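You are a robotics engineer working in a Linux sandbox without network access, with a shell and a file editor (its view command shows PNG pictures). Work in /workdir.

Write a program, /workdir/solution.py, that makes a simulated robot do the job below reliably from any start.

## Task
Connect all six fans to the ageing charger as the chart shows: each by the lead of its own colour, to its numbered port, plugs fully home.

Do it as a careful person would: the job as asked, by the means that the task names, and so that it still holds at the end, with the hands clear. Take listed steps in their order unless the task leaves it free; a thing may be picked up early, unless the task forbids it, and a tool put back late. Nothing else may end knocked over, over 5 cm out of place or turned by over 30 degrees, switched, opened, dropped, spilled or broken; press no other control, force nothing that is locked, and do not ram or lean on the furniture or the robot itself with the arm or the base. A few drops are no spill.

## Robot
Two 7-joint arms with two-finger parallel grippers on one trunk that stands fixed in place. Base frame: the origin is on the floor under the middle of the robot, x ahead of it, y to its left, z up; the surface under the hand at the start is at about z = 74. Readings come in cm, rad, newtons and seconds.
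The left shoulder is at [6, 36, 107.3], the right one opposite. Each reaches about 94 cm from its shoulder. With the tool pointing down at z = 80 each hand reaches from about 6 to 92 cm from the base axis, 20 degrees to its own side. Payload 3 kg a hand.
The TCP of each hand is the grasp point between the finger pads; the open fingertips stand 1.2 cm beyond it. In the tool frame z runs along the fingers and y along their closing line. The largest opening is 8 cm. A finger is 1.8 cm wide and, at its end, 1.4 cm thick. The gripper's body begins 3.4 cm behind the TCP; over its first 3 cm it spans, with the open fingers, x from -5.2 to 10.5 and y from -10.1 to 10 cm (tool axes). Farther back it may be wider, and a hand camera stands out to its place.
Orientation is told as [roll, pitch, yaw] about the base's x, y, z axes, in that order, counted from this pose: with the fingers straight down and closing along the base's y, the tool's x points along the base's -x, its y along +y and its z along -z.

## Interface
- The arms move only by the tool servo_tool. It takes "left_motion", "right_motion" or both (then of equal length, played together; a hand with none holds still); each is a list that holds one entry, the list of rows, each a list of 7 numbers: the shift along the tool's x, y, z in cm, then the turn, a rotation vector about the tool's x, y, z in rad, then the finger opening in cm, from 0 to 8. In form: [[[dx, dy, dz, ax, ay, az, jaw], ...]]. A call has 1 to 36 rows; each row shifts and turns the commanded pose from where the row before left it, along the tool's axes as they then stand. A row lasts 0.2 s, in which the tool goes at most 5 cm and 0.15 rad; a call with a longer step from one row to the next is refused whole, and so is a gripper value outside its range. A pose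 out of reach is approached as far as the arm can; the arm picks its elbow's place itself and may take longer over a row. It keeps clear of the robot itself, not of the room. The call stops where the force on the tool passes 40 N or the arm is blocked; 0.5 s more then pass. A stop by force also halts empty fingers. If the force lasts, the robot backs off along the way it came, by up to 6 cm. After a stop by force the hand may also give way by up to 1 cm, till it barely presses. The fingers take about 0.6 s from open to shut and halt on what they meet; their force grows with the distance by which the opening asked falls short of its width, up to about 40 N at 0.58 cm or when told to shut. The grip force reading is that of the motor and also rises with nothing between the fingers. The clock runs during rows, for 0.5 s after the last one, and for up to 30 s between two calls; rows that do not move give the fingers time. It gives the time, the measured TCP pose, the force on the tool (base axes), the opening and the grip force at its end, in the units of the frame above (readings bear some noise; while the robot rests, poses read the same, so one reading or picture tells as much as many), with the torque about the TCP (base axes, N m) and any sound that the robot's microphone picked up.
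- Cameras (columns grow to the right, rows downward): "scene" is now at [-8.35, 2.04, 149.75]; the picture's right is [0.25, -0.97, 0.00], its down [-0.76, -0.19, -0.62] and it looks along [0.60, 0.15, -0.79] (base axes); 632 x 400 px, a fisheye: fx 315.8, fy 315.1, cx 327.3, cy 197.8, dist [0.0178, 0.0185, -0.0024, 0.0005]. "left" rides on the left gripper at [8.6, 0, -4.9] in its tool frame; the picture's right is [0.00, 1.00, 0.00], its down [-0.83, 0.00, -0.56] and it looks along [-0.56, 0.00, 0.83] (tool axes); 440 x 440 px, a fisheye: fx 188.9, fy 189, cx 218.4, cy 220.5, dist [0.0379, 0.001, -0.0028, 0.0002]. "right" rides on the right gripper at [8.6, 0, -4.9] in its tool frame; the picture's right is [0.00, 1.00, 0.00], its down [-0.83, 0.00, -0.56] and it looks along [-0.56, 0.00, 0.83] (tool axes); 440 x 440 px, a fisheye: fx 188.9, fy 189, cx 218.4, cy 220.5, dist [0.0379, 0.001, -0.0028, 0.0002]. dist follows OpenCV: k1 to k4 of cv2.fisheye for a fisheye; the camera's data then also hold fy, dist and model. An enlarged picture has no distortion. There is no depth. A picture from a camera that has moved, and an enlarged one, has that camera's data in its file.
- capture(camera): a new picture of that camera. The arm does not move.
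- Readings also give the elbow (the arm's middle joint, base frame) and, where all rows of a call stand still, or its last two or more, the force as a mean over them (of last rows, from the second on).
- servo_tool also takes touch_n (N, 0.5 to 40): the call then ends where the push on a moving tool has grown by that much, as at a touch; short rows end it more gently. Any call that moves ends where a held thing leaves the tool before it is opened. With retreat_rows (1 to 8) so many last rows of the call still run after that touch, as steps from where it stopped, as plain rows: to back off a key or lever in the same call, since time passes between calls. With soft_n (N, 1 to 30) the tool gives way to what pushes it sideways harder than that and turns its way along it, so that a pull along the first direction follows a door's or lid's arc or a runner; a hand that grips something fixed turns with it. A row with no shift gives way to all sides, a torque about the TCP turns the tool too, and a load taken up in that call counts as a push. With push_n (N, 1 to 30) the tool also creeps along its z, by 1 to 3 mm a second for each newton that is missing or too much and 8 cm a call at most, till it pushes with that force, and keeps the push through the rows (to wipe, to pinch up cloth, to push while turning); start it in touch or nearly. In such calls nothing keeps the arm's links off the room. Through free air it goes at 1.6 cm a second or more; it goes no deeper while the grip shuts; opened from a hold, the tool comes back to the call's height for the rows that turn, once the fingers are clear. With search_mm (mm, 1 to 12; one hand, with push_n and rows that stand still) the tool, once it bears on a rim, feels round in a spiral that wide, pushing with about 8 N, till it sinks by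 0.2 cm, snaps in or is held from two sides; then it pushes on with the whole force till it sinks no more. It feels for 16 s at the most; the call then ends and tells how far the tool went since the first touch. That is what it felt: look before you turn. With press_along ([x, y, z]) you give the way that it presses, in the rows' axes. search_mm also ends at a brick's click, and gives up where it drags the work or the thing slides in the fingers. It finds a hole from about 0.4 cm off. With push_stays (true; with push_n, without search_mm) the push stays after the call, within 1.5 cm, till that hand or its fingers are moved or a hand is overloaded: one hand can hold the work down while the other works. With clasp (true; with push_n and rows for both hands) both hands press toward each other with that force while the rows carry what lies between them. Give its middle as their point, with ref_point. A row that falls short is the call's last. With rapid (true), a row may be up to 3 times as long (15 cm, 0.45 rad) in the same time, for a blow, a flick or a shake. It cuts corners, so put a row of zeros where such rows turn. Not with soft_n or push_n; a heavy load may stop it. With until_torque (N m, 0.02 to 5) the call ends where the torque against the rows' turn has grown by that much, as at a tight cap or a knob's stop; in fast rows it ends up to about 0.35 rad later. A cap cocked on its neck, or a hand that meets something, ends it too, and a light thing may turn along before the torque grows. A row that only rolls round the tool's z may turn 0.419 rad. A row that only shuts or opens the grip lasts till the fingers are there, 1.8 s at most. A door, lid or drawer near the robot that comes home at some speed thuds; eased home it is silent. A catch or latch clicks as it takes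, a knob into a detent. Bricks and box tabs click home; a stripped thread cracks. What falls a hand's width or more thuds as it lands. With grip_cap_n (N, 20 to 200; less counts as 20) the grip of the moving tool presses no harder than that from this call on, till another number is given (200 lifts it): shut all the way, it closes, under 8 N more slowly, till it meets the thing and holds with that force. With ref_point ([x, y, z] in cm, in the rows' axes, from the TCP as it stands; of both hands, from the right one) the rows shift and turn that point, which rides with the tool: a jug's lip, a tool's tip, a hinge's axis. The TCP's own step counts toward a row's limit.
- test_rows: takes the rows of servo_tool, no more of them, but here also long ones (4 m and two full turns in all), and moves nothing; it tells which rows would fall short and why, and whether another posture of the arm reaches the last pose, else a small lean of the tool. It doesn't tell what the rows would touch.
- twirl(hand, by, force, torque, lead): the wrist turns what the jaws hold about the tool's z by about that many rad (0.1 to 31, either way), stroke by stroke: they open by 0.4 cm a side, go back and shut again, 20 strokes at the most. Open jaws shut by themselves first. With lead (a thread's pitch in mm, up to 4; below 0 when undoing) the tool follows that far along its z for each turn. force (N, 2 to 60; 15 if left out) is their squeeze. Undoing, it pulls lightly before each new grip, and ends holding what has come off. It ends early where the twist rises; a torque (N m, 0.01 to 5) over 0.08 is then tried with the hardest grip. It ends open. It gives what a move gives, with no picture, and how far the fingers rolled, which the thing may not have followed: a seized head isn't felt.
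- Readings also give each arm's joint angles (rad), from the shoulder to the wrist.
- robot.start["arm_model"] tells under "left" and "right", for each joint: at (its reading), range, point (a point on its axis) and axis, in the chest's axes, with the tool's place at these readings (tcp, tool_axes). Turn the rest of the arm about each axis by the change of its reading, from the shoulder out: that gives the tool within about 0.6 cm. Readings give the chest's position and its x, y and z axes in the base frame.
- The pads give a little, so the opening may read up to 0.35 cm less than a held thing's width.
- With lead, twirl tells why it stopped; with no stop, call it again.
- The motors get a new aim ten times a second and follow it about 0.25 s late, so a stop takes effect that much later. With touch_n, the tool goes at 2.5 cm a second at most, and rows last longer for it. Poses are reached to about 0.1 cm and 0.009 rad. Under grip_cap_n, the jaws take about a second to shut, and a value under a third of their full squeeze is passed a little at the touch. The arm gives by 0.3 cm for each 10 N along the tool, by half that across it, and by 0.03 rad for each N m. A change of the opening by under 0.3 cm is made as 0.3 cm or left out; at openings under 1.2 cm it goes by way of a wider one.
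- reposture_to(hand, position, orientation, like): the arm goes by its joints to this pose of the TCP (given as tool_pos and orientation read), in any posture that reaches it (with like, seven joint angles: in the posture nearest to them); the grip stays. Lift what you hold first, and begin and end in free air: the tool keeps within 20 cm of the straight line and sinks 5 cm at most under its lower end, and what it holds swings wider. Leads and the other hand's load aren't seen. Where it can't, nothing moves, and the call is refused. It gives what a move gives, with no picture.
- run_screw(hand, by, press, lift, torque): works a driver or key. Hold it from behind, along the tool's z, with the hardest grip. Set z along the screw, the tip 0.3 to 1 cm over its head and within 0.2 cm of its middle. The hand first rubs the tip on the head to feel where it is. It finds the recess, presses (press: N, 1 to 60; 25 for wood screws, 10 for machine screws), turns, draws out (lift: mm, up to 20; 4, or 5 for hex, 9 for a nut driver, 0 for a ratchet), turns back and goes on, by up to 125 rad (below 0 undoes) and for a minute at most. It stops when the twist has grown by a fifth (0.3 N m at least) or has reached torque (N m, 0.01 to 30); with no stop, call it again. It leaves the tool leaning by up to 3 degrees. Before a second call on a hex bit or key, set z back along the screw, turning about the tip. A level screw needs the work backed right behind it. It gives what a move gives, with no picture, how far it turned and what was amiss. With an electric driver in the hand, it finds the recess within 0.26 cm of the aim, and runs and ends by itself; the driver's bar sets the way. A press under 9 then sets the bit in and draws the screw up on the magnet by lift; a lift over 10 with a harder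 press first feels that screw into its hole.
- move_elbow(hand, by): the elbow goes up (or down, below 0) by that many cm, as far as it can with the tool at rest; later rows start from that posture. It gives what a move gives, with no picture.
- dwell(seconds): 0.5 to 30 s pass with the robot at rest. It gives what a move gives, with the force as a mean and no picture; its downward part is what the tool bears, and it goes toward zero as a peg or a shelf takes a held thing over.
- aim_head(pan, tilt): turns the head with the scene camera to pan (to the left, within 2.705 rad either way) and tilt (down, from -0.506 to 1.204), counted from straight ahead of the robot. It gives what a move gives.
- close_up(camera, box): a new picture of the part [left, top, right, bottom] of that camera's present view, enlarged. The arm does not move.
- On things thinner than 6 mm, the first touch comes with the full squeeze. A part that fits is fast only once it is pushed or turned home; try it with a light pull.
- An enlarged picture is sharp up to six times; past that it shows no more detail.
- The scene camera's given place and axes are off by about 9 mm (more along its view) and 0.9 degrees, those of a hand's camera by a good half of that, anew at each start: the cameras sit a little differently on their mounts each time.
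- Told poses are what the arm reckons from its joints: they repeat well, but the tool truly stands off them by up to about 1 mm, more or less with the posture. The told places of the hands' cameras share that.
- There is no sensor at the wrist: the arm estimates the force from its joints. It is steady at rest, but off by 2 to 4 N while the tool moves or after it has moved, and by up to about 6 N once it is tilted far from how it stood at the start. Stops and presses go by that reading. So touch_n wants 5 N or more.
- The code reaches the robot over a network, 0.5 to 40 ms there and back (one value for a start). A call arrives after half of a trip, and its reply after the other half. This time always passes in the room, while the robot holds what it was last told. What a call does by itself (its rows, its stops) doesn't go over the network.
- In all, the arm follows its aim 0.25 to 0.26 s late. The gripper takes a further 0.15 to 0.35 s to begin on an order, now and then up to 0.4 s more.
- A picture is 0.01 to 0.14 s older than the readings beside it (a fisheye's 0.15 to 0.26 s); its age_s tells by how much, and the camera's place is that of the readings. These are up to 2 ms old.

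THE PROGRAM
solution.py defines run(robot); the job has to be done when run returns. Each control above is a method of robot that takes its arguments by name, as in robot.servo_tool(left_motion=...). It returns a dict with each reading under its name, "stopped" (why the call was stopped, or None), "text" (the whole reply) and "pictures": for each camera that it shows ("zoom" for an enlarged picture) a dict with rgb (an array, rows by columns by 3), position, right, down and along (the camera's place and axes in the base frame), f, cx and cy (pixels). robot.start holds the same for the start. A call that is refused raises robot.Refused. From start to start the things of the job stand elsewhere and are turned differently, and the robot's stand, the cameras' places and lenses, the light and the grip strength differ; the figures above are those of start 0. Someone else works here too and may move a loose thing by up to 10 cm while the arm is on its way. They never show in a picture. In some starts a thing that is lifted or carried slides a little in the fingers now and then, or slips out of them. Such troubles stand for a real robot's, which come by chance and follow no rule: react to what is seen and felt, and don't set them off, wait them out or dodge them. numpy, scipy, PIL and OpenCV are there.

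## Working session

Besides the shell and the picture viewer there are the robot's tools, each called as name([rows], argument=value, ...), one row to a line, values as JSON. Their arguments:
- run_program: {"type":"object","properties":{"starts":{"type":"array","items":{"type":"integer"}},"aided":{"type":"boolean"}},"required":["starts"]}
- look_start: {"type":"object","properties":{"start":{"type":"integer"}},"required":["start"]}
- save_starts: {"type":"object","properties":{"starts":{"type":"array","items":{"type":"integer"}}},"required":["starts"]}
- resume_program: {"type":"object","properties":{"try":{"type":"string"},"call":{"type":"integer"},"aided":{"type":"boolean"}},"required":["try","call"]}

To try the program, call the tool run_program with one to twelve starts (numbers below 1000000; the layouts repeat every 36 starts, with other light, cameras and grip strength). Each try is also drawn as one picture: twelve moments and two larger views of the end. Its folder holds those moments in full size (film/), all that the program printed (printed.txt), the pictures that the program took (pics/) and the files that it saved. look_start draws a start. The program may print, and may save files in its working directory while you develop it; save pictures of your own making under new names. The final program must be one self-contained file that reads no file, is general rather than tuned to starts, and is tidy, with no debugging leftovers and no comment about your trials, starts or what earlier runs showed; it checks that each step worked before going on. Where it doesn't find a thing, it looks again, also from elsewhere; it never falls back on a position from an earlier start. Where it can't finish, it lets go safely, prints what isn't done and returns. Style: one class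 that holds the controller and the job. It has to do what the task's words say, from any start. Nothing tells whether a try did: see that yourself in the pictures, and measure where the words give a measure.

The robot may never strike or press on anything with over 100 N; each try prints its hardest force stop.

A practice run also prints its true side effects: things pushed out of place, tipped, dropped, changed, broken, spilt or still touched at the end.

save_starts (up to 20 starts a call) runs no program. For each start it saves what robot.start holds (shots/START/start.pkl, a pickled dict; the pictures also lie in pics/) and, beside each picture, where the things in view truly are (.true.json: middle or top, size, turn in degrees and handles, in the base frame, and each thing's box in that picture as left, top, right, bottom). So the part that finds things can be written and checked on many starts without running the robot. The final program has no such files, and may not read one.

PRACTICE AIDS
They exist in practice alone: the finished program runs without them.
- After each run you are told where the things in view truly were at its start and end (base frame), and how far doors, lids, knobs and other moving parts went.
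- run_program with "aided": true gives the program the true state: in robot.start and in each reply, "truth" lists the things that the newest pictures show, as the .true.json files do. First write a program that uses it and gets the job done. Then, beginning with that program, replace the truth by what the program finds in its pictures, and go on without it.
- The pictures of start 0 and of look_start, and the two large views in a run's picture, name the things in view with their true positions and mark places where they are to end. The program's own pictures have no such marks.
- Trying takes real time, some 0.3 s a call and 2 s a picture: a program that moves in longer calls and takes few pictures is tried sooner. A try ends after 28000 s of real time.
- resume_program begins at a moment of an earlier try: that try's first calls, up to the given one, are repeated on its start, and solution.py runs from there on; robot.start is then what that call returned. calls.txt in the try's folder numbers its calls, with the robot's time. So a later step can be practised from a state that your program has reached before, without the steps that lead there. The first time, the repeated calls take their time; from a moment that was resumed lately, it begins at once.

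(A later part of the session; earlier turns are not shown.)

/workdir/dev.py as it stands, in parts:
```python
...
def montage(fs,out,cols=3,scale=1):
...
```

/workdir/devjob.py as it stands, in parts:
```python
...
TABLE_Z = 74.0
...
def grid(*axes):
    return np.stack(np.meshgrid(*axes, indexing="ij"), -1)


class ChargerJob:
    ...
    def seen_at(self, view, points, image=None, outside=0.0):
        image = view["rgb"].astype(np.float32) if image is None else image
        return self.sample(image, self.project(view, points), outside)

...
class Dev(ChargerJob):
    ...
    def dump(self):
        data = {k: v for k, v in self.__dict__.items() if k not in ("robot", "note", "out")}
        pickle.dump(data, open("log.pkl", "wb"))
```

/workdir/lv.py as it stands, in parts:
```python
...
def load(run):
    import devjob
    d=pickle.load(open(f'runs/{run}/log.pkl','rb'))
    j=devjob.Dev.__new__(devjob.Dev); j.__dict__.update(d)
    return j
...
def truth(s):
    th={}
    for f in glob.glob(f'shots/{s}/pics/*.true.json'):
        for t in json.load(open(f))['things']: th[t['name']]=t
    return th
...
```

```bash
cd /workdir; cat lv.py; ls runs | tail -30; ls runs/038_start85 runs/038_start85/pics; cat devtail.py t3.py
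```

```text
import pickle,glob,numpy as np,importlib,sys
from dev import montage
def load(run):
    import devjob
    d=pickle.load(open(f'runs/{run}/log.pkl','rb'))
    j=devjob.Dev.__new__(devjob.Dev); j.__dict__.update(d)
    return j
def views(j,tag,cam=None): return [v for v in j.log if v['tag'].startswith(tag) and cam in (None,v['camera'])]
import json,cv2
def truth(s):
    th={}
    for f in glob.glob(f'shots/{s}/pics/*.true.json'):
        for t in json.load(open(f))['things']: th[t['name']]=t
    return th
def draw(j,v,plug,kind,like=None):
    im=v['rgb'].copy() if like is None else np.dstack([(np.clip(like,0,1)*255).astype(np.uint8)]*3).copy()
    from devjob import placed
    pts,n=j.outline(v,plug,kind)
    for p in j.project(v,placed(plug,pts)): cv2.circle(im,(int(round(p[0]*16)),int(round(p[1]*16))),12,(255,0,0),-1,cv2.LINE_AA,4)
    return im
029_start46
029_start48
029_start49
030_start46
031_start46
032_start46
033_start48
034_start46
035_start46
036_start46
037_start38
037_start40
037_start41
037_start43
037_start44
037_start46
037_start48
037_start51
038_start42
038_start45
038_start47
038_start50
038_start52
038_start53
038_start72
038_start73
038_start75
038_start82
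038_start84
038_start85
runs/038_start85:
calls.txt
film
film.png
log.pkl
notes.txt
pics
printed.txt
solution.py

runs/038_start85/pics:
000_left.json
000_left.png
000_right.json
000_right.png
000_scene.json
000_scene.png
005_scene.json
005_scene.png
007_scene.json
007_scene.png
009_scene.json
009_scene.png
011_scene.json
011_scene.png
013_scene.json
013_scene.png
017_scene.json
017_scene.png
019_scene.json
019_scene.png
021_scene.json
021_scene.png
023_scene.json
023_scene.png
025_scene.json
025_scene.png
029_scene.json
029_scene.png
031_scene.json
031_scene.png
033_scene.json
033_scene.png
035_scene.json
035_scene.png
037_scene.json
037_scene.png


import pickle, time, zlib, base64, copy
np.set_printoptions(precision=3, suppress=True, linewidth=200)


class Dev(ChargerJob):
    def __init__(self, robot):
        super().__init__(robot)
        self.calls = 0
        self.begin(robot)

    def begin(self, robot):
        self.robot, self.state = robot, robot.start
        self.log, self.snaps, self.tag = [], {}, ""
        self.out = open("notes.txt", "w")

    @classmethod
    def resumed(cls, robot, blob):
        job = cls.__new__(cls)
        job.__dict__.update(pickle.loads(zlib.decompress(base64.b64decode(blob))))
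        job.begin(robot)
        return job

    def snap(self):
        data = {k: v for k, v in self.__dict__.items() if k not in ("robot", "note", "out", "log", "snaps", "state", "survey")}
        data["lens"] = {h: dict(l, rgb=np.zeros_like(l["rgb"])) for h, l in self.lens.items()}
        self.snaps[self.calls] = base64.b64encode(zlib.compress(pickle.dumps(data))).decode()

    def call(self, control, **arguments):
        self.calls += 1
        stopped = super().call(control, **arguments)
        if self.state.get("heard") and "snap" not in str(self.state["heard"]):
            self.note("heard", self.state["heard"])
        if stopped:
            self.note("stopped", stopped[:18], "LIMIT" if "limit" in stopped else "touch" if "as much" in stopped else stopped[18:150], arguments.get("touch_n"))
            if "blocked" in stopped and self.active:
                self.note("joints", self.state[self.active + "_joint angles"], self.state[self.active + "_elbow"])
        return stopped

    def note(self, *items):
        if items[0] == "keep":
            return self.log[-1].update(items[1])
        if items[0] == "=====":
            self.tag = " ".join(items[1])
            items += (self.state["left_elbow"][2], self.state["right_elbow"][2])
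            self.snap()
        self.out.write(" ".join(map(str, [f"{self.state['t']:.0f} #{self.calls}", *[round(float(i), 3) if isinstance(i, (float, np.floating)) else i for i in items]])) + '\n')
        self.out.flush()

    def as_view(self, camera, picture):
        view = super().as_view(camera, picture)
        self.calls += 1
        self.log.append(dict(view, tag=self.tag, bench=self.bench, t=self.state["t"], call=self.calls, width=self.state.get(camera + "_grip_width")))
        return view

    def dump(self):
        data = {k: v for k, v in self.__dict__.items() if k not in ("robot", "note", "out")}
        pickle.dump(data, open("log.pkl", "wb"))


def run(robot):
    job = Dev(robot)
    t0 = time.time()
    try:
        job.tag = "survey"
        job.run()
        job.tag = "end"
        job.close_up("scene", job.box(job.bench, [-30, 5], [-36, 36], [0]), job.capture("scene"))
        print("seated", len(job.seated), "attempts", sum(job.attempts.values()), "real", round(time.time() - t0))
    finally:
        job.dump()
```

```bash
cd /workdir; cat src/40_fit.py src/50_grasp.py
```

```text
    # ---------------------------------------------------------------- a plug's exact pose

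    @staticmethod
    def shells(kind):
        """Points on the plug's rounded body, on its sleeve, and round the cable that leaves it."""
        half = np.array(PLUG_SIZE[kind]) / 2
        ways = grid(*[np.linspace(0, 1, 4)] * 3).reshape(-1, 3)
        ways = ways[ways.max(1) == 1]
        corner = half - ROUNDING + ROUNDING * ways / np.linalg.norm(ways, axis=1, keepdims=True)
        body = np.concatenate([corner * signs for signs in itertools.product((1, -1), repeat=3)])
        ring = np.array([[0, np.cos(turn), np.sin(turn)] for turn in np.linspace(0, 2 * np.pi, 24, endpoint=False)])
        sleeve, cable = (np.concatenate([ring * radius - [half[0] + back, 0, 0] for back, radius in ends])
                         for ends in (((0, 0.3), (0.8, 0.24)), ((0.75, 0.27), (3, 0.7))))
        return body, sleeve, cable

    def outline(self, view, plug, kind):
        """Points of the plug, in its own axes, that lie on its outline in a view, and the outline's normals."""
        shells = self.shells(kind)
        pixels = [self.project(view, placed(plug, shell)).astype(np.float32) for shell in shells]
        hulls = [cv2.convexHull(spots, returnPoints=False)[:, 0] for spots in pixels]
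        points, normals = [], []
        for part, count in ((0, 80), (1, 24)):
            ring = np.append(hulls[part], hulls[part][0])
            edges = np.diff(pixels[part][ring], axis=0)
            run = np.append(0, np.cumsum(np.linalg.norm(edges, axis=1)))
            for at in np.linspace(0, run[-1], count, endpoint=False):
                point = [np.interp(at, run, axis) for axis in shells[part][ring].T]
                spot = tuple(float(np.interp(at, run, axis)) for axis in pixels[part][ring].T)
                if all(cv2.pointPolygonTest(pixels[other][hulls[other]], spot, True) < -3 for other in range(3) if other != part):
                    edge = edges[np.searchsorted(run, at, "right") - 1]
                    points.append(point)
                    normals.append(np.array([edge[1], -edge[0]]) / np.linalg.norm(edge))
        return np.array(points), np.array(normals)

    def likeness(self, view, plug, key):
        """How much each pixel looks like the plug that is near this pose; None if nothing there has its colour."""
        colour, kind = key
        bright, tint = self.tints(view)
        pixels = self.project(view, self.box(plug, *(np.linspace(-0.45, 0.45, 7) * size for size in PLUG_SIZE[kind])))[None]
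        brights, tints = self.sample(bright, pixels)[0], self.sample(tint, pixels)[0]
        if colour == "white":
            own = (np.linalg.norm(tints, axis=1) < 0.22) & (brights > 0.75 * np.percentile(brights, 85))
        else:
            own = self.hue_match(tints, 3.0, colour) > 0.5
        if own.mean() < 0.15:
            return None
        level, usual = np.median(brights[own]), np.median(tints[own], 0)
        if colour == "white":
            return np.exp(-((tint - usual) ** 2).sum(2) / 0.2 ** 2) * np.clip((bright / level - 0.42) / 0.45, 0, 1)
        strength = np.linalg.norm(usual)
        along = tint @ usual / strength
        across = np.maximum((tint ** 2).sum(2) - along ** 2, 0)
        return (np.exp(-across / (0.1 + 0.08 * strength) ** 2) * np.clip((along / strength - 0.3) / 0.5, 0, 1)
                * np.clip(bright / level / 0.3, 0, 1)).astype(np.float32)

    def edges(self, view, like, plug, kind, reach, hidden):
        """Pairs points of the plug's outline with the edges that the view shows within reach of them."""
        points, normals = self.outline(view, plug, kind)
        shown = ~hidden(placed(plug, points)) if hidden else np.ones(len(points), bool)
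        points, normals = points[shown], normals[shown]
        pixels = self.project(view, placed(plug, points))
        scale = view["f"] / placed(inverse(view["pose"]), plug[:3, 3])[2]
        steps = np.arange(-reach * scale - 3, reach * scale + 3, 0.25)
        lines = pixels[:, None] + normals[:, None] * steps[:, None]
        slope = np.linalg.norm(ndimage.gaussian_filter1d(self.sample(view["rgb"].astype(np.float32), lines), 4, axis=1, order=1), axis=2)
        inside = self.sample(like, lines)
        fall = np.nan_to_num(np.clip(inside[:, :-24] - inside[:, 24:], 0, 1))
        score = slope[:, 12:-12] * np.minimum(fall, 0.5) * np.exp(-(steps[12:-12] / scale / reach) ** 2)
        rows, best = np.arange(len(points)), score.argmax(1)
        clear = fall[rows, best] > 0.15
        return points[clear], normals[clear] / scale, lines[rows, best + 12][clear], len(points)

    def fit_plug(self, views, likes, plug, kind, trust, hidden=None, pivot=0.0):
        """Fits the plug's outline to the views; returns its pose and the share of the outline that is borne out."""
        def moved(values):
            return plug @ pose(x=pivot) @ pose(*values) @ pose(x=-pivot)

        def gaps(values):
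            return np.concatenate([((self.project(view, placed(moved(values), points)) - pixels) * normals).sum(1)
                                   for view, (points, normals, pixels, _) in zip(views, found)])

        def misses(values):
            scaled = gaps(values) / (reach / 4)
            return np.append(np.sign(scaled) * np.sqrt(np.log1p(scaled ** 2)), values / trust)

        values = np.zeros(6)
        for reach in (0.4, 0.3, 0.2, 0.12, 0.08):
            found = [self.edges(view, like, moved(values), kind, reach, hidden) for view, like in zip(views, likes)]
            values = least_squares(misses, values, x_scale="jac", ftol=1e-4).x
        return moved(values), (np.abs(gaps(values)) < 0.04).sum() / max(1, sum(count for *_, count in found))

    def rough_fit(self, views, guess, key):
        """Shifts a plug's pose, along the first view's ray and sideways, to where all views show its colour."""
        core = grid(*(np.linspace(-0.45, 0.45, 5) * size for size in PLUG_SIZE[key[1]])).reshape(-1, 3)
        masks = [np.interp(self.loose_mask(view, key[0]), [0, 0.4, 1], [-1.5, 0.8, 1]).astype(np.float32) for view in views]

        def likeliest(guesses):
            points = np.array([placed(guess, core) for guess in guesses])
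            score = sum(self.seen_at(view, points, mask).mean(1) for view, mask in zip(views, masks))
            return guesses[(score - 0.4 * np.abs(np.array(guesses)[:, 2, 0])).argmax()]

        for rises in (np.arange(-0.15, 9, 0.25), np.arange(-0.45, 0.46, 0.15)):
            ray = views[0]["pose"][:3, 3] - guess[:3, 3]
            guess = likeliest([pose(*ray / ray[2] * rise + guess[:3, 3], *angles(guess) + [0, pitch, 0])
                               for rise in rises for pitch in (0, 0.25, -0.25, 0.5, -0.5)])
            guess = likeliest([pose(*placed(levelled(guess, guess[2, 3] - TABLE_Z), [x, y, 0]), *angles(guess) + [0, 0, yaw])
                               for x in (0, 0.25, -0.25, 0.5, -0.5, 1, -1) for y in (0, 0.2, -0.2, 0.4, -0.4)
                               for yaw in (0, 0.15, -0.15, 0.3, -0.3)])
        return guess

    def fit_lying(self, views, rough, key):
        """The pose of a loose plug from several views, and the share of its outline that they bear out."""
        best = rough, 0.0
        for roll, yaw in ((0, 0), (0, np.pi), (0.8, 0), (-0.8, 0), (1.5, 0), (1.5, np.pi)):
            guess = self.rough_fit(views, rough @ pose(roll=roll, yaw=yaw), key)
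            likes = [self.likeness(view, guess, key) for view in views]
            if any(like is None for like in likes):
                continue
            for view, like in zip(views, likes):
                like[~np.isin(self.labels(view, guess, key), [BARE, ITSELF, COLOURS.index(key[0])])] = np.nan
            plug, share = self.fit_plug(views, likes, guess, key[1], np.array([1, 1, 1, 0.3, 0.3, 0.3]))
            if share > best[1] + 0.05:
                best = plug @ pose(roll=np.pi * (plug[2, 2] < 0)), share
            if best[1] > 0.9:
                break
        return best

    # ---------------------------------------------------------------- what lies round a plug

    def strands(self, views, plug, key):
        """For each colour, the points round a plug at which the views agree on a cable or another plug."""
        heights = np.arange(-1.5, 6, 0.16)
        points = placed(levelled(plug, 0), grid(np.arange(-8.5, 5, CELL), np.arange(-6, 6, CELL), heights))
        labels = []
        for view in views:
            label = np.pad(self.labels(view, plug, key), 1, constant_values=UNSEEN)
            pixels = np.clip(self.project(view, points).round() + 1, 0, np.array(label.shape[::-1]) - 1).astype(int)
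            labels.append(label[pixels[..., 1], pixels[..., 0]])
        labels = np.array(labels)
        excused = ((labels == UNSEEN) & (heights < 4)) | ((labels != BARE) & (heights < plug[2, 3] - TABLE_Z + 0.2))
        before_face = placed(inverse(self.bench), points)[..., 0] < -0.5
        found = {}
        for index, colour in enumerate(COLOURS):
            votes = labels == index
            taken = before_face & (votes.sum(0) > 1) & (votes | excused | ((labels == ITSELF) & (colour == key[0]))).all(0)
            runs = ndimage.label(taken, np.pad(np.ones((1, 1, 3)), ((1, 1), (1, 1), (0, 0))))[0][taken] - 1
            middles = np.array([np.bincount(runs, axis) / np.bincount(runs) for axis in points[taken].T]).T
            found[colour] = middles[(np.bincount(runs) > 1) & (middles[:, 2] > TABLE_Z - 0.3)]
        return found

    @staticmethod
    def follow_cable(points, plug, kind):
        """Poses along the cable that leaves a plug, and which of the points lie on it."""
        course = [plug @ pose(x=-PLUG_SIZE[kind][0] / 2 - back) for back in (0.1, 0.7)]
        while len(course) < 12:
            near = points[np.linalg.norm((points - placed(course[-1], [-0.7, 0, 0])) * [1, 1, 0.6], axis=1) < 0.5]
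            if len(near) < 3:
                break
            x, y, z = course[-2][:3, 3] - near.mean(0)
            course.append(pose(*near.mean(0), pitch=-np.arctan2(z, np.hypot(x, y)), yaw=np.arctan2(y, x)))
        gaps = np.linalg.norm((points[:, None] - np.array(course)[:, :3, 3]) * [1, 1, 0.6], axis=2)
        return course[3::2], gaps.min(1) < 0.65

    def other_plugs(self, view, key):
        """Points on the loose plugs round a plug, with their metal, which looks much like the table."""
        middle, span, points = placed(inverse(self.bench), self.plugs[key][:3, 3]), np.arange(-7, 7, 0.15), []
        for colour in filter(self.loose_ends, COLOURS):
            for (_, kind), plug in self.spot_plugs([view], colour, self.loose_ends(colour), middle[0] + span, middle[1] + span).items():
                length, width, height = np.array(PLUG_SIZE[kind]) / 2
                if colour != key[0] or np.linalg.norm((plug - self.plugs[key])[:2, 3]) > 1.1:
                    points.append(self.box(plug, np.arange(-length, length + METAL[kind], CELL), np.arange(-width, width, CELL), [height - 0.3]))
        return points

    def surroundings(self, views, key):
        """Places to hold a plug's own cable by, and the points of all else that lies or hangs round it."""
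        strands = self.strands(views, self.plugs[key], key)
        course, own = self.follow_cable(strands[key[0]], self.plugs[key], key[1])
        strands[key[0]] = strands[key[0]][~own]
        return course, np.concatenate([*strands.values(), *self.other_plugs(views[0], key)])

    # ---------------------------------------------------------------- picking up and laying down

    def neighbours(self, key):
        """The plugs whose ports are so near that they leave no room for a finger."""
        return {other for other, port in self.ports.items() if 0 < abs(self.ports[key][1, 3] - port[1, 3]) < 4}

    def has_neighbour(self, key):
        return bool(self.neighbours(key) & self.seated)

    def holds_for(self, key):
        """Where along the plug the fingers may stand while it goes in, the best place first."""
        if key[1] == "narrow":
            return -0.8, -0.4, -1.2, -0.1, -1.55
        return (REAR_HOLD,) if self.has_neighbour(key) else (-1.1, -0.7, -1.4, -0.3, REAR_HOLD)

    def home(self, key):
        """The pose of a plug that is fully in its port."""
        return self.bench @ self.ports[key] @ pose(x=RECESS[key[1]] - PLUG_SIZE[key[1]][0] / 2)

    def reaches_port(self, hand, key):
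        return self.overreach(hand, self.home(key) @ pose(self.holds_for(key)[0] + 0.5, 0, 1)) < 1

    def body_clears(self, target):
        """Whether the gripper's hub, rail and camera keep off the table, the charger, the fans and the seated plugs."""
        solids = [self.box(self.bench, [0, 1.5], np.arange(-31, 31.1, 0.5), [7.3])]
        for key in self.seated:
            length, width, height = np.array(PLUG_SIZE[key[1]]) / 2
            solids += [self.box(self.home(key), [-length, 0], [-width, width], [height]), self.box(self.home(key), [-length - 0.8], [0], [0.25])]
        x, y, z = placed(inverse(target), np.concatenate(solids)).T
        hub, rail = (np.hypot(x, y) < 5.6) & (z > 4.05), (np.abs(x) < 2) & (np.abs(y) < 10.4) & (z > 3)
        camera = (x < 0) & (x > -11) & (np.abs(y) < 3.5) & (z > 3)
        return not (hub | rail | camera).any() and self.box(target, [-10.5, 2], [-10, 10], [3.2])[:, 2].min() > TABLE_Z + 1.2

    def can_stand(self, hand, target):
        return self.overreach(hand, target) < 1 and self.wrist_turns(hand, target) and self.body_clears(target)

    def grips(self, hand, key, course):
        """All ways to take a plug: (place along it, cost, pose of the hand, width of what it holds, whether it can go in so)."""
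        plug = self.plugs[key]
        _, width, height = PLUG_SIZE[key[1]]
        holds = self.holds_for(key) if self.reaches_port(hand, key) and abs(angles(plug)[0]) < 0.65 else ()
        width, height = np.abs(plug[2, [[2, 1], [1, 2]]]) @ [width, height] / np.hypot(*plug[2, 1:3])
        places = [(along, plug @ pose(x=along), width, height) for along in dict.fromkeys(holds + (-0.5, 0.2, -1.2, 0.9, REAR_HOLD))]
        places += [(-3.0 - index, place, 0.6, 0.5) for index, place in enumerate(course)]
        for (along, place, wide, high), tip, skew, lean in itertools.product(places, (LOW_TIP, HIGH_TIP), SKEWS, (1, 0.6, 0)):
            _, pitch, yaw = angles(place)
            on_cable = along < REAR_HOLD
            if (tip == HIGH_TIP and along < -1.5) or (lean and on_cable) or (abs(skew) > 0.7 and not on_cable and abs(along) > 0.6):
                continue
            target = pose(*place[:3, 3], pitch=pitch * lean, yaw=yaw + skew) @ pose(z=FINGER_TIP + tip - high / 2)
            lowest = self.box(target, [-FINGER_WIDTH / 2, FINGER_WIDTH / 2], [0], [-FINGER_TIP])[:, 2].min() - TABLE_Z
            target = pose(z=(0.05 if on_cable else tip) - lowest if place[2, 3] < TABLE_Z + 0.5 else max(0, tip - lowest) - 0.2 * on_cable) @ target
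            direct = along in holds and abs(skew) < (0.2 if along == REAR_HOLD else 0.4) and abs(pitch * (1 - lean)) < 0.16
            cost = 0.1 * holds.index(along) if direct else 2 + 0.1 * abs(along + 0.5) + on_cable * -along / 3
            if self.can_stand(hand, target):
                across = wide / np.cos(skew) + FINGER_WIDTH * abs(np.tan(skew))
                cost += 0.8 * (tip == HIGH_TIP) + (6 if direct and along < -1.5 else 2 if direct else 1.4) * abs(skew) + (0.01 + direct * abs(pitch)) * (1 - lean)
                yield along, cost, target, across, direct

    def choose_grip(self, hand, key, course, others):
        """The least crowded way to take a plug: (place along it, pose of the hand, opening, whether it can go in so)."""
        low = others[others[:, 2] < self.plugs[key][2, 3] + PLUG_SIZE[key[1]][2] / 2 + 0.25]
        thickness, choices = FINGER_THICKNESS + 0.15 * len(self.barred[key]), []
        for along, cost, target, across, direct in self.grips(hand, key, course):
            cost += sum(np.interp(abs(along - failed), [0.3, 1.2], [3, 0]) for failed in self.barred[key])
            x, y, z = placed(inverse(target), low).T
            for play in (0.4, 0.22):
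                hit = (np.abs(x) < FINGER_WIDTH / 2 + 0.05) & (np.abs(y) < across / 2 + play + thickness) & (z > -FINGER_TIP - 0.08)
                crowding = min(6 * hit.sum() * CELL ** 2, 3 + hit.sum() * CELL ** 2)
                choices.append((cost + crowding + 0.2 * (play < 0.3), along, target, across + 2 * play, direct))
        best = min(choices, key=lambda choice: choice[0], default=None)
        self.note("grip", best and (round(best[0], 2), float(best[1]), round(best[2][2, 3] - TABLE_Z - FINGER_TIP, 2), round(best[3], 2), best[4], angles(inverse(self.plugs[key]) @ best[2])))
        return best and best[1:]

    def way_in(self, over, opening, others):
        """Where the shut fingers can come down to push aside the cables that hang over a plug; None if none does."""
        x, y, z = placed(inverse(over), others).T
        x, y = x[z > -FINGER_TIP - 0.1], y[z > -FINGER_TIP - 0.1]

        def crowding(ahead, aside, gap):
            return ((np.abs(x - ahead) < FINGER_WIDTH / 2 + 0.4) & (np.abs(y - aside) < gap / 2 + FINGER_THICKNESS + 0.25)).sum()

        if crowding(0, 0, opening) < 4:
            return None
        shifts = grid(np.arange(-4, 3.1, 0.5), np.arange(-4, 4.1, 0.5)).reshape(-1, 2)
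        entries = (over @ pose(*shift) for shift in sorted(shifts, key=lambda shift: np.linalg.norm(shift) + 0.5 * crowding(*shift, 0)))
        return next(filter(self.body_clears, entries), over)

    def take(self, hand, key, target, opening, others):
        """Comes down round a plug and shuts the fingers on it; returns whether they hold something."""
        top = self.plugs[key][2, 3] + np.abs(self.plugs[key][2, 1:3]) @ PLUG_SIZE[key[1]][1:] / 2
        over = pose(z=max(0.5, top + FINGER_TIP + 0.2 - target[2, 3])) @ target
        entry = self.way_in(over, opening, others)
        self.note("entry", None if entry is None else (inverse(over) @ entry)[:2, 3])
        first = over if entry is None else entry
        if self.move(hand, lifted(first, SAFE_HEIGHT), first @ pose(z=5.5), jaw=opening if entry is None else 0, settle=1):
            return False
        if self.move(hand, first @ pose(z=1.5), first @ pose(z=0.5), first, step=2, settle=1 + (entry is None)):
            return False
        if entry is not None and (self.move(hand, over, step=0.8, settle=1) or self.ease_open(hand, opening)):
            return False
        lag = pose(*(over - self.hand_pose(hand))[:3, 3])
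        self.move(hand, lag @ target, step=0.2, touch_n=7, settle=1, pressing=True)
        short = (inverse(target) @ self.hand_pose(hand))[2, 3]
        self.note("down", lag[:3, 3], (inverse(target) @ self.hand_pose(hand))[:3, 3])
        return short < 0.45 and self.set_jaw(hand, 0) > 0.12

    def lift_out(self, hand, key, others):
        """Lifts a plug, drawing it back first from under any cable that hangs over its front; returns why it was stopped, or None."""
        tip = placed(inverse(self.aim[hand]) @ self.plugs[key], [PLUG_SIZE[key[1]][0] / 2 + METAL[key[1]], 0, 0])
        x, y, z = placed(inverse(self.aim[hand]), others).T
        over = x[(x > -0.5) & (x < tip[0] + 0.3) & (np.abs(y - tip[1]) < 0.8) & (z > tip[2] + 0.6)]
        start = pose(z=0.7) @ self.aim[hand]
        back = start @ pose(x=-min(tip[0] + 0.6 - over.min(), 4.5)) if len(over) > 3 else start
        back = back if self.can_stand(hand, back) else start
        self.note("unhook", (inverse(start) @ back)[0, 3])
        return self.move(hand, start, back, lifted(back, CARRY_HEIGHT), step=1.5, pressing=True)

    def hooked_side(self, hand):
        """The side of the finger that has a cable lying across its pad or its link, or zero."""
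        sides, half = (1, -1), self.state[hand + "_grip_width"] / 2
        along, out = grid(np.arange(-0.6, 0.55, 0.1), np.arange(0.15, 2.7, 0.05)).reshape(-1, 2).T
        bands = [np.stack([along, side * (half + out), np.interp(out, [1.2, 2.7], [PAD_TOP, 2])], 1) for side in sides]
        view = self.close_up(hand, placed(self.hand_pose(hand), bands))
        bright, tint = (self.seen_at(view, placed(view["hand"], bands), layer) for layer in self.tints(view))
        coloured = np.max([self.hue_match(tint, 3.0, colour) for colour in COLOURS if colour != "white"], 0) * (bright > 25) > 0.5
        white = bright > np.median(bright[:, out > 1.3], 1).max() * np.where(out < 0.68, 0.85, 1.6)
        covered = (coloured | white).mean(1)
        self.note("pads", covered)
        return sides[covered.argmax()] if covered.max() > 0.02 else 0

    def rise(self, hand):
        """Lifts the empty hand, and tips off any cable that has caught on a finger."""
        self.move(hand, pose(z=1.5) @ self.aim[hand], self.raised(hand, SAFE_HEIGHT), step=2.5)
        start = pose(*-self.bench[:3, 0] * np.clip(placed(inverse(self.bench), self.aim[hand][:3, 3])[0] + 16, 0, 8)) @ self.aim[hand]
        for roll, height in TIPS:
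            side = self.hooked_side(hand)
            if not side:
                break
            upright = levelled(start, height) @ pose(y=side * 3)
            self.move(hand, self.raised(hand, height), upright @ pose(roll=side * roll), jaw=8, step=1.5, settle=STILL)
            self.move(hand, upright, settle=2)
            self.in_doubt = True

    def let_go(self, hand):
        self.ease_open(hand, self.state[hand + "_grip_width"] + 0.92)
        self.rise(hand)

    def anchor(self, view, key, xs, ys):
        """Follows a loose plug's cable over the bench's table; returns the point that it gets to, and the length up to there."""
        frame, cell, spots = self.bench @ pose(z=0.5), xs[1] - xs[0], grid(xs, ys)
        lead = ndimage.binary_dilation(self.top_view([view], lambda view: view["masks"][key[0]], frame, xs, ys) > 0.15, iterations=2)
        plug = self.on_plane(view, self.project(view, self.plugs[key][:3, 3]), frame[:3, 3], frame[:3, 2])
        away = np.linalg.norm(spots - placed(inverse(frame), plug)[:2], axis=2)
        front = reached = away <= away.min() + 1
        length = 1.0
        for step in range(int(17 / cell)):
            grown = ndimage.binary_dilation(reached, ndimage.generate_binary_structure(2, 1 + step % 2)) & lead & ~reached
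            if grown.any():
                front, reached, length = grown, reached | grown, length + cell
        return spots[front][away[front].argmax()], length

    def trail(self, key, target):
        """How far ahead of the fingers a plug lies once they have shut at this pose."""
        x, y, _ = placed(inverse(target), self.plugs[key][:3, 3])
        return np.copysign(np.hypot(x, y), x)

    def free_spot(self, hand, key, target):
        """Where the hand can lay a plug that it takes at this pose: clear of others, with the cable drawn rather than pushed."""
        plug, cell = self.plugs[key], 0.25
        here = placed(inverse(self.bench), plug[:3, 3])
        self.hover(hand, placed(self.bench, [min(here[0] - 10, -20), here[1], 26]))
        view = self.read_table(self.close_up(hand, self.box(self.bench, [-28, -2], here[1] + np.array([-17, 17]), [0])))
        xs, ys = np.arange(-36, -0.5, cell), np.arange(-46, 46, cell)
        anchor, length = self.anchor(view, key, xs, ys)
        tangled = abs(angles(plug)[0]) > 0.4 or here[2] > 2
        others = view["clutter"] * (1 - 0.8 * cv2.dilate(view["masks"][key[0]], np.ones((5, 5))))
        clutter = np.mean([np.abs(self.top_view([view], lambda _: others, self.bench @ pose(z=z), xs, ys)) for z in (0.3, 0.8, 2.2)], 0)
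        spots = grid(xs + 1, ys)
        x, y = np.moveaxis(spots, -1, 0)

        def distance(point):
            return np.linalg.norm(spots - point[:2], axis=2)

        cost = np.interp(x, [-12, -7], [1, 0.5]) * sum(weight * ndimage.uniform_filter(clutter, size, mode="constant", cval=1)
                                                       for size, weight in (((16, 24), 50), ((24, 32), 12)))
        cost += sum(4 * np.exp(-(distance(placed(inverse(self.bench), self.plugs[other][:3, 3])) / 4) ** 2) for other in self.plugs if other != key)
        cost += sum(4 * np.exp(-(distance(point) / 5) ** 2) for point in self.awkward[key])
        self.awkward[key].append(here)
        cost += 0.22 * distance(here) + 0.6 * np.maximum(length + 7 * tangled - distance(anchor), 0) + 0.03 * np.abs(y - self.ports[key][1, 3])
        cost[(x > -7) | (distance(self.ports[key[0], ENDS[key[1] == "wide"]][:, 3]) > 38)] = np.inf
        yaws = np.clip(np.arctan2(y - anchor[1], x - anchor[0]), -np.interp(x, [-12, -7], [1.2, 0.5]), np.interp(x, [-12, -7], [1.2, 0.5]))
        takers = [taker for taker in HANDS if self.reaches_port(taker, key)] or HANDS
        self.note("anchor", anchor, length, tangled)
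        self.note("keep", dict(plugs=dict(self.plugs), key=key, target=target, seated=set(self.seated)))
        for index in np.argsort(cost, axis=None)[:6000]:
            spot = self.bench @ pose(x.flat[index], y.flat[index], LAY_HEIGHT, yaw=yaws.flat[index])
            next_grips = [pose(x=0.8) @ pose(*spot[:3, 3], pitch=np.clip(angles(plug)[1], 0, 0.4), yaw=yaw) @ pose(x=-0.8)
                          for yaw in (angles(spot)[2], np.clip(angles(plug)[2], -1.3, 1.3))]
            rest = spot @ pose(x=-self.trail(key, target))
            if self.can_stand(hand, rest) and any(all(self.can_stand(taker, grip) for grip in next_grips) for taker in takers):
                return rest
        return levelled(target, LAY_HEIGHT)

    def lay_down(self, hand, target):
        """Carries what the hand holds over the hanging cables to a pose on the table, and leaves it there."""
        while not self.body_clears(target):
            target = pose(*-0.5 * self.bench[:3, 0]) @ target
        self.note("lay", placed(inverse(self.bench), target[:3, 3]), angles(target)[2])
        way = self.raised(hand, CARRY_HEIGHT), lifted(target, CARRY_HEIGHT), lifted(target, LAY_HEIGHT + 2.5)
        if not self.move(hand, *way, step=1.5, turn=0.1):
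            self.move(hand, pose(z=0.4) @ target, step=0.3, touch_n=7, settle=1, pressing=True)
        if self.state[hand + "_grip_width"] < 0.6:
            self.set_jaw(hand, 4.5)
        self.let_go(hand)
```

```bash
cd /workdir; cat src/60_insert.py src/70_job.py
```

```text
    # ---------------------------------------------------------------- plugging in

    def holding(self, hand, kind):
        return -0.36 < self.state[hand + "_grip_width"] - PLUG_SIZE[kind][1] < 0.08

    @staticmethod
    def overlap(kind, held):
        """The length of a plug, from its rear, that the fingers reach along."""
        return FINGER_WIDTH / 2 + PLUG_SIZE[kind][0] / 2 - held[0, 3]

    def measure_held(self, hand, key, held, port):
        """Looks at the plug between the fingers and at its port; returns its pose in the hand (None if it isn't that plug) and the view."""
        kind = key[1]
        corners = self.box(self.hand_pose(hand) @ held, [-2.8, 2.2], [-1.6, 1.6], [-0.8, 0.8])
        view = self.close_up(hand, np.concatenate([corners, self.box(port, [0], [-1.2, 1.2], [-0.8, 0.8])]))
        fingers, gap = view["hand"], self.state[hand + "_grip_width"]

        def hidden(points):
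            rays = view["pose"][:3, 3] + (points - view["pose"][:3, 3]) * np.linspace(0.6, 1, 60)[:, None, None]
            x, y, z = np.moveaxis(placed(inverse(fingers), rays), -1, 0)
            return ((np.abs(x) < 1.0) & (z > -1.3) & (np.abs(y) - gap / 2 > np.where(z < PAD_TOP, -0.1, 0.7))).any(0)

        best = None, 0.25
        for slide in (0, -0.5, -1, 0.4):
            guess, overlap = fingers @ held @ pose(x=slide), self.overlap(kind, held) - slide
            like = self.likeness(view, guess, key)
            if like is not None and best[1] < 0.85:
                trust = [0.15, 0.05, 0.04, 0.01 if gap < PLUG_SIZE[kind][1] - 0.05 else 0.1, 0.025, np.interp(overlap, [0.5, 1], [0.06, 0.005])]
                plug, share = self.fit_plug([view], [like], guess, kind, np.array(trust), hidden, (overlap - PLUG_SIZE[kind][0]) / 2)
                if share > best[1] + 0.15:
                    best = inverse(fingers) @ plug, share
                elif best[0] is None:
                    best = held, best[1]
        self.note("held", best[1], gap, *((best[0][:3, 3], angles(best[0])) if best[0] is not None else ()), "prior", held[:3, 3], angles(held))
        self.note("keep", dict(held=held, fit=held if best[0] is None else best[0], key=key))
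        return best[0], view

    def push_on(self, hand, goal, first, limit, rim=-np.inf):
        """Pushes toward a pose in short steps, steering against the arm's give, till a plug snaps in or bears on the rim.

        Returns the depth that it reached before the push grew hard enough to slide a plug in the fingers.
        """
        ahead, trim, hardest, gently = self.bench[:3, 0], np.zeros(3), 0, first
        self.snapped = False
        for depth in np.arange(first, 1.9, 0.25):
            force = self.force(hand)
            miss = (goal - self.hand_pose(hand))[:3, 3] + 0.02 * (force - np.clip(force, -3, 3))
            trim += 0.75 * (miss - ahead * (miss @ ahead))
            stopped = self.move(hand, pose(*ahead * depth + trim) @ goal, step=0.13, settle=1, pressing=True)
            reached, hardest = (self.hand_pose(hand) - goal)[:3, 3] @ ahead, max(hardest, -self.force(hand) @ ahead)
            self.note("step", depth, (inverse(goal) @ self.hand_pose(hand))[:3, 3], angles(inverse(goal) @ self.hand_pose(hand))[1], self.force(hand), self.snapped)
            if hardest < 20:
                gently = reached
            if stopped or hardest > (11.5 if reached < rim else limit) or reached > 0.45 or (self.snapped and depth > 0.5):
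                break
        self.note("push", [gently, hardest], (inverse(goal) @ self.hand_pose(hand))[:3, 3], self.force(hand), "snap" if self.snapped else None)
        self.move(hand, pose(*ahead * (reached + 0.15)) @ goal, step=0.5, settle=1, pressing=True)
        return gently

    def push_in(self, hand, key, held, port):
        """Pushes the held plug into the port from just before it; returns whether it is in far enough to stay."""
        metal = METAL[key[1]]
        goal = port @ pose(x=-PLUG_SIZE[key[1]][0] / 2) @ inverse(held)

        def at(depth):
            return pose(*port[:3, 0] * depth) @ goal

        self.move(hand, at(-metal - 0.5), step=0.8, settle=2)
        depth = self.push_on(hand, goal, -metal, 25, 0.18 - metal)
        if self.snapped or (key[1] == "wide" and depth > -0.5):
            return True
        self.move(hand, at(-metal - 1.5), step=0.5, settle=1, pressing=True)
        return False

    def withdraw(self, hand, key):
        """Slides the fingers off the plug in its port, presses it home if it has not snapped in yet, and rises."""
        width = PLUG_SIZE[key[1]][1]
        self.set_jaw(hand, max(self.state[hand + "_grip_width"] + 0.33, width + (0.2 if self.has_neighbour(key) else 0.6)))
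        if self.has_neighbour(key) or not self.snapped:
            back = placed(inverse(self.behind(key, 0.9)), self.aim[hand][:3, 3])[0]
            self.move(hand, pose(*-self.bench[:3, 0] * back) @ self.aim[hand], step=0.4, settle=1, pressing=True)
            if not self.snapped:
                self.press_back(hand, key, True)
                self.in_doubt |= not self.snapped
        self.rise(hand)

    def fit_to_push(self, key, held):
        return np.abs(angles(held)).max() < 0.23 and 0.15 < self.overlap(key[1], held) < (0.65 if self.has_neighbour(key) else 2.3)

    def plug_in(self, hand, key, held):
        """Takes the held plug to its port and pushes it in; returns whether it is home."""
        kind = key[1]
        port = self.bench @ self.ports[key]
        standoff = port @ pose(x=-2.1 - METAL[kind] - PLUG_SIZE[kind][0] / 2)
        if self.move(hand, lifted(standoff @ inverse(held), CARRY_HEIGHT), step=3):
            return False
        for rise in (0.08, 0.25, -0.08):
            if self.move(hand, standoff @ inverse(held), step=1.5, settle=STILL) or not self.holding(hand, kind):
                return False
            held, view = self.measure_held(hand, key, held, port)
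            if held is None or not self.fit_to_push(key, held):
                return False
            mouth = self.find_port(view, port[:3, 3], kind, (0.35, 0.3))
            self.note("mouth", None if mouth is None else mouth - port[:3, 3])
            shift = np.zeros(3) if mouth is None else mouth - port[:3, 3]
            if self.push_in(hand, key, held, pose(*shift) @ port @ pose(z=rise)):
                self.withdraw(hand, key)
                return True
        return False

    def behind(self, key, gap):
        """The pose of the hand with the fingers that far behind a plug in its port."""
        return self.home(key) @ pose(-PLUG_SIZE[key[1]][0] / 2 - FINGER_WIDTH / 2 - gap, 0, 0.8)

    def press_back(self, hand, key, firmly):
        """Presses on the back of a plug in its port, with a finger either side of its sleeve."""
        self.move(hand, self.behind(key, 0.9), step=0.4, settle=1, pressing=True)
        self.set_jaw(hand, 0.72)
        self.note("pressing", key)
        self.push_on(hand, self.behind(key, 0), -0.25, 27 if firmly else 12)
        self.move(hand, self.behind(key, 0.7), step=0.6, settle=1, pressing=True)
        self.set_jaw(hand, 1.4)

    def press_home(self, hand, key, plug):
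        """Comes down astride the cable of a plug that was seen at this pose in its port, and presses it home."""
        self.use(hand)
        self.presses[key] += 1
        before = pose(*placed(plug, [-PLUG_SIZE[key[1]][0] / 2 - FINGER_WIDTH / 2 - 1, 0, 0]), yaw=angles(self.bench)[2]) @ pose(z=0.8)
        if not (self.move(hand, self.raised(hand, SAFE_HEIGHT), lifted(before, SAFE_HEIGHT), before @ pose(z=2.5), jaw=1.6)
                or self.move(hand, before, step=0.4, touch_n=7, settle=1)):
            self.press_back(hand, key, self.seat_error(key, plug)[0] > 0.14)
        self.rise(hand)

    def seat_error(self, key, plug):
        """How far a plug stands out of its port, how far beside its middle, and how far it is askew."""
        off, nose = inverse(self.home(key)) @ plug, [PLUG_SIZE[key[1]][0] / 2, 0, 0]
        front = placed(off, nose) - nose
        return -front[0] - RECESS[key[1]], np.abs(front[1:]).max(), np.abs(angles(off)[1:]).max()

    def fit_seated(self, views, key):
        """The pose of a plug in its port, judged by its rear; None if it isn't there."""
        home = self.home(key)
        likes = [self.likeness(view, home, key) for view in views]
        if any(like is None for like in likes):
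            return None
        for out in (0, 0.55):
            plug, share = self.fit_plug(views, likes, home @ pose(x=-out), key[1], np.array([0.3, 0.1, 0.1, 0.05, 0.1, 0.1]),
                                        lambda points: placed(inverse(home), points)[:, 0] > 0.3)
            self.note("seat", key, share, placed(inverse(home) @ plug, [PLUG_SIZE[key[1]][0] / 2, 0, 0]) - [PLUG_SIZE[key[1]][0] / 2, 0, 0], angles(inverse(home) @ plug))
            if share > 0.5 and self.seat_error(key, plug)[1] < 0.5:
                return plug
        return None

    def check_group(self, keys, ports, distance, sides):
        """Looks at the plugs in a group of ports and notes those that need a press; returns those that it doesn't see."""
        middle = np.mean(ports, 0) - [1.5, 0, 0]
        hand = min(HANDS, key=lambda hand: self.overreach(hand, self.bench @ pose(*middle)))
        self.use(hand)
        views, unseen = [], []
        for aside in sides:
            self.hover(hand, placed(self.bench, [-distance, middle[1] + aside, 18]))
            views.append(self.close_up(hand, np.concatenate([self.box(self.home(key), [-3, 2], [-2, 2], [0]) for key in keys])))
        for key in keys:
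            plug = self.fit_seated(views, key)
            if plug is None:
                unseen.append(key)
                continue
            out, _, askew = self.seat_error(key, plug)
            if max(out - 0.14, askew - 0.08) > 0.04 * self.presses[key]:
                self.slack[key] = hand, plug
        return unseen

    def check_ports(self):
        """Looks at all plugs that should be in, twice where in doubt; those that aren't will be sought below their ports."""
        self.slack, self.in_doubt = {}, False
        for ports in (FAN_PORTS[:3], CHARGER_PORTS[:3], CHARGER_PORTS[3:], FAN_PORTS[3:]):
            keys = [key for key in self.seated if tuple(self.ports[key][:3, 3]) in ports]
            for distance, sides in ((6, (-4, 4)), (10, (-7, 7))):
                if keys:
                    keys = self.check_group(keys, ports, distance, sides)
            for key in keys:
                self.seated.remove(key)
                self.plugs[key] = levelled(self.home(key) @ pose(x=-2), 0.4)

    # ---------------------------------------------------------------- the job

    def choose_hand(self, key):
        def cost(hand):
            grip = levelled(self.plugs[key], LAY_HEIGHT) @ pose(x=self.holds_for(key)[0])
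            pick, port = self.overreach(hand, grip), self.overreach(hand, self.home(key))
            faults = 20 * (pick > 0.8) + 15 * (not self.wrist_turns(hand, grip)) + 10 * (not self.reaches_port(hand, key))
            faults += 40 * (self.unable.get(key) == hand)
            return faults + max(pick, port, -4) - 1.5 * (hand == self.active) + 0.01 * port

        return min(HANDS, key=cost)

    def hindrance(self, key, other):
        """How much plugging in one plug will drag another about, or hang a cable in the way of taking it."""
        port, plug = self.ports[key][:2, 3], inverse(self.bench) @ self.plugs[key]
        way = placed(plug, [-20, 0, 0])[:2] - port
        share = np.linspace(0, 1, 25)[:, None]
        cable = port + (1 - share) ** 2 * [-3, 0] + 2 * share * (1 - share) * [-13, 0] + share ** 2 * way * 22 / np.linalg.norm(way)
        grip = placed(inverse(self.bench) @ self.plugs[other], [-1, 0, 0])[:2]
        hangs = np.exp(-(np.linalg.norm(cable - grip, axis=1).min() / 3.5) ** 2) * np.interp(grip[0], [-14, -9], [2.5, 0.7])
        if key[0] == other[0]:
            drags = 0.13 * max(abs(port[1] - plug[1, 3]) - 5, 0) + 0.3 * (key[1] == "wide")
        else:
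            drags = 0.3 * ((grip[1] - port[1]) * (grip[1] - plug[1, 3]) < 0)
        return hangs + drags * np.interp(grip[0], [-13, -7], [0.8, 1.5])

    def next_plug(self):
        """The first plug of the order that hangs the fewest cables over plugs that are still loose."""
        keys = frozenset(key for key in self.plugs if self.attempts[key] < ATTEMPTS)
        hindrance = {pair: self.hindrance(*pair) for pair in itertools.permutations(keys, 2)}
        neighbours = {key: self.neighbours(key) for key in keys}

        def cost(first, rest):
            hemmed_in = len(neighbours[first] - rest) == 2
            return sum(hindrance[first, other] for other in rest - {first}) + 0.3 * hemmed_in + least(rest - {first})

        @functools.lru_cache(None)
        def least(rest):
            return min((cost(first, rest) for first in rest), default=0)

        return min(sorted(keys), default=None, key=lambda key: cost(key, keys) + 0.03 * (self.choose_hand(key) != self.active)
                   + 0.7 * max(self.attempts[key] - 3, 0))

    def search_table(self):
        """Looks over the table while a loose plug's place is unknown."""
        for hand in sorted(HANDS, key=lambda hand: hand != self.active):
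            if len(self.plugs) + len(self.seated) < len(self.ports):
                self.map_leads(self.look_over(hand))

    def connect(self, key):
        """Makes one attempt at a plug: puts it in, or lays it where it is easier to take."""
        self.attempts[key] += 1
        views, hand = self.inspect(key), self.active
        if views is None:
            return
        if np.linalg.norm((self.plugs[key] - self.home(key))[:3, 3]) < 1:
            return self.seat(key)
        course, others = self.surroundings(views, key)
        self.note("keep", dict(plug=self.plugs[key], key=key, seated=set(self.seated)))
        grip = self.choose_grip(hand, key, course, others)
        self.unable[key] = None if grip else hand
        if grip is None:
            return
        along, target, opening, direct = grip
        rest = levelled(target, LAY_HEIGHT) if direct else self.free_spot(hand, key, target)
        if not self.take(hand, key, target, opening, others):
            self.barred[key].append(along)
            return self.let_go(hand)
        lying = inverse(self.hand_pose(hand)) @ self.plugs[key]
        yaw = np.interp(self.overlap(key[1], lying), [0.5, 1], [angles(lying)[2], 0])
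        held = pose(lying[0, 3], np.sin(yaw), lying[2, 3], pitch=angles(lying)[1], yaw=yaw)
        self.note("took", self.state[hand + "_grip_width"], held[:3, 3])
        ready = direct and self.holding(hand, key[1]) and self.fit_to_push(key, held)
        if not self.lift_out(hand, key, others) and ready and self.plug_in(hand, key, held):
            return self.seat(key)
        self.barred[key] = self.barred[key] + [along] if direct else []
        if self.state[hand + "_grip_width"] < 0.12:
            del self.plugs[key]
            return self.let_go(hand)
        self.plugs[key] = levelled(rest @ pose(x=self.trail(key, target)), 0.4)
        self.lay_down(hand, rest)

    def seat(self, key):
        self.seated.add(key)
        del self.plugs[key]

    def unfinished(self):
        return [key for key in itertools.product(COLOURS, ENDS) if key not in self.seated or key in self.slack]

    def work(self):
        """Presses home what is slack, plugs in all that is loose, and checks the ports."""
        for key, (hand, plug) in self.slack.items():
            self.press_home(hand, key, plug)
        self.search_table()
        while (key := self.next_plug()) is not None:
            self.note("=====", key)
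            self.connect(key)
            if self.in_doubt:
                self.check_ports()
            self.search_table()
        self.check_ports()

    def put_down(self, hand):
        """Leaves whatever the hand holds on the table before the bench."""
        if self.jaw[hand] == 0 and self.state[hand + "_grip_width"] > 0.12:
            self.move(hand, pose(*-2 * self.bench[:3, 0]) @ self.aim[hand], step=1)
            self.lay_down(hand, levelled(self.aim[hand], LAY_HEIGHT))
        else:
            self.let_go(hand)

    def guarded(self, step):
        """Runs a step of the job; if that breaks off, the hand at work lets go safely."""
        try:
            return step()
        except Exception as trouble:
            self.note("TROUBLE", __import__("traceback").format_exc())
            print(f"A step broke off: {trouble!r}")
                self.put_down(self.active)
            return False

    def run(self):
        if any(self.guarded(self.survey) for _ in range(3)):
            for _ in range(ROUNDS):
                if any(self.attempts[key] < ATTEMPTS for key in self.unfinished()):
                    self.guarded(self.work)
        if self.active:
            self.guarded(functools.partial(self.park, self.active))
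        for colour, kind in self.unfinished():
            print(f"Not done: the {colour} lead is not fully home in {'the charger' if kind == 'wide' else 'its fan'}.")
        if not self.unfinished():
            print("All six fans are connected as the chart shows.")
```

```bash
cd /workdir; cat > tmp/r1.py <<'EOF'
from lv import *
from devjob import *
import os
from PIL import Image
j=load('038_start85')
v=[v for v in j.log if v['camera']=='scene']
print(len(v))
ims=[v[0]['rgb'],v[1]['rgb']]
k=load('038_start84'); w=[v for v in k.log if v['camera']=='scene'][0]
ims.append(w['rgb'])
xs, ys, cell = np.arange(25, 115, 0.5), np.arange(-70, 70, 0.5), 0.5
top=j.seen_at(v[0], grid(xs, ys, [TABLE_Z + 3.0])[:, :, 0])
ims.append(cv2.resize(top[::-1,::-1].astype(np.uint8),(632,400)))
montage(ims,'tmp/m.png',cols=2)
EOF
PYTHONPATH=$PYTHONPATH:. python3 tmp/r1.py
```

```text
15
```

View /workdir/tmp/m.png

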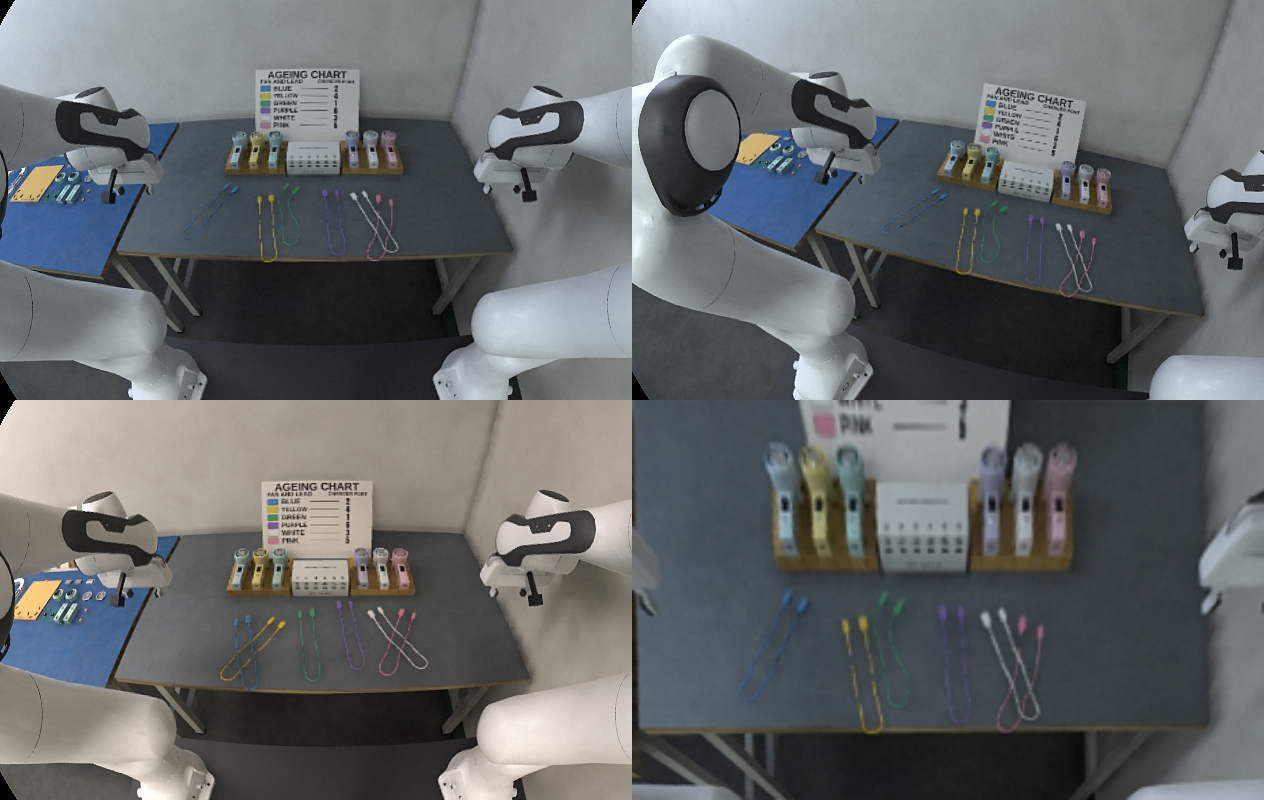

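```bash
cd /workdir; cat > tmp/r2.py <<'EOF'
from lv import *
from devjob import *
import os,json
from PIL import Image
data=[]
seen=set()
for r in sorted(os.listdir('runs')):
    s=int(r.split('start')[1])
    if s in seen or int(r[:3])<22: continue
    fs=sorted(glob.glob(f'runs/{r}/pics/*_scene.png'))
    fs=[f for f in fs if not f.endswith('000_scene.png')]
    if not fs or int(os.path.basename(fs[0])[:3])>12: continue
    seen.add(s)
    p=json.load(open(fs[0][:-4]+'.json')); p['rgb']=np.array(Image.open(fs[0]).convert('RGB'))
    data.append((r,s,p))
for s in sorted(int(x) for x in os.listdir('shots')):
    st=pickle.load(open(f'shots/{s}/start.pkl','rb'))
    data.append((f'shot{s}',s,st['pictures']['scene']))
print(len(data), data[0][2].keys())
th=truth(0); print({k:(v.get('middle') or v.get('top')) for k,v in th.items()})
pickle.dump(data,open('tmp/scenes.pkl','wb'))
EOF
PYTHONPATH=$PYTHONPATH:. python3 tmp/r2.py
```

```text
120 dict_keys(['position', 'right', 'down', 'along', 'f', 'cx', 'cy', 'fy', 'dist', 'model', 'age_s', 'rgb'])
{'blue charge lead': None, 'blue wide plug': None, 'blue narrow plug': None, 'yellow charge lead': None, 'yellow wide plug': None, 'yellow narrow plug': None, 'green charge lead': None, 'green wide plug': None, 'green narrow plug': None, 'purple charge lead': None, 'purple wide plug': None, 'purple narrow plug': None, 'white charge lead': None, 'white wide plug': None, 'white narrow plug': None, 'pink charge lead': None}
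```

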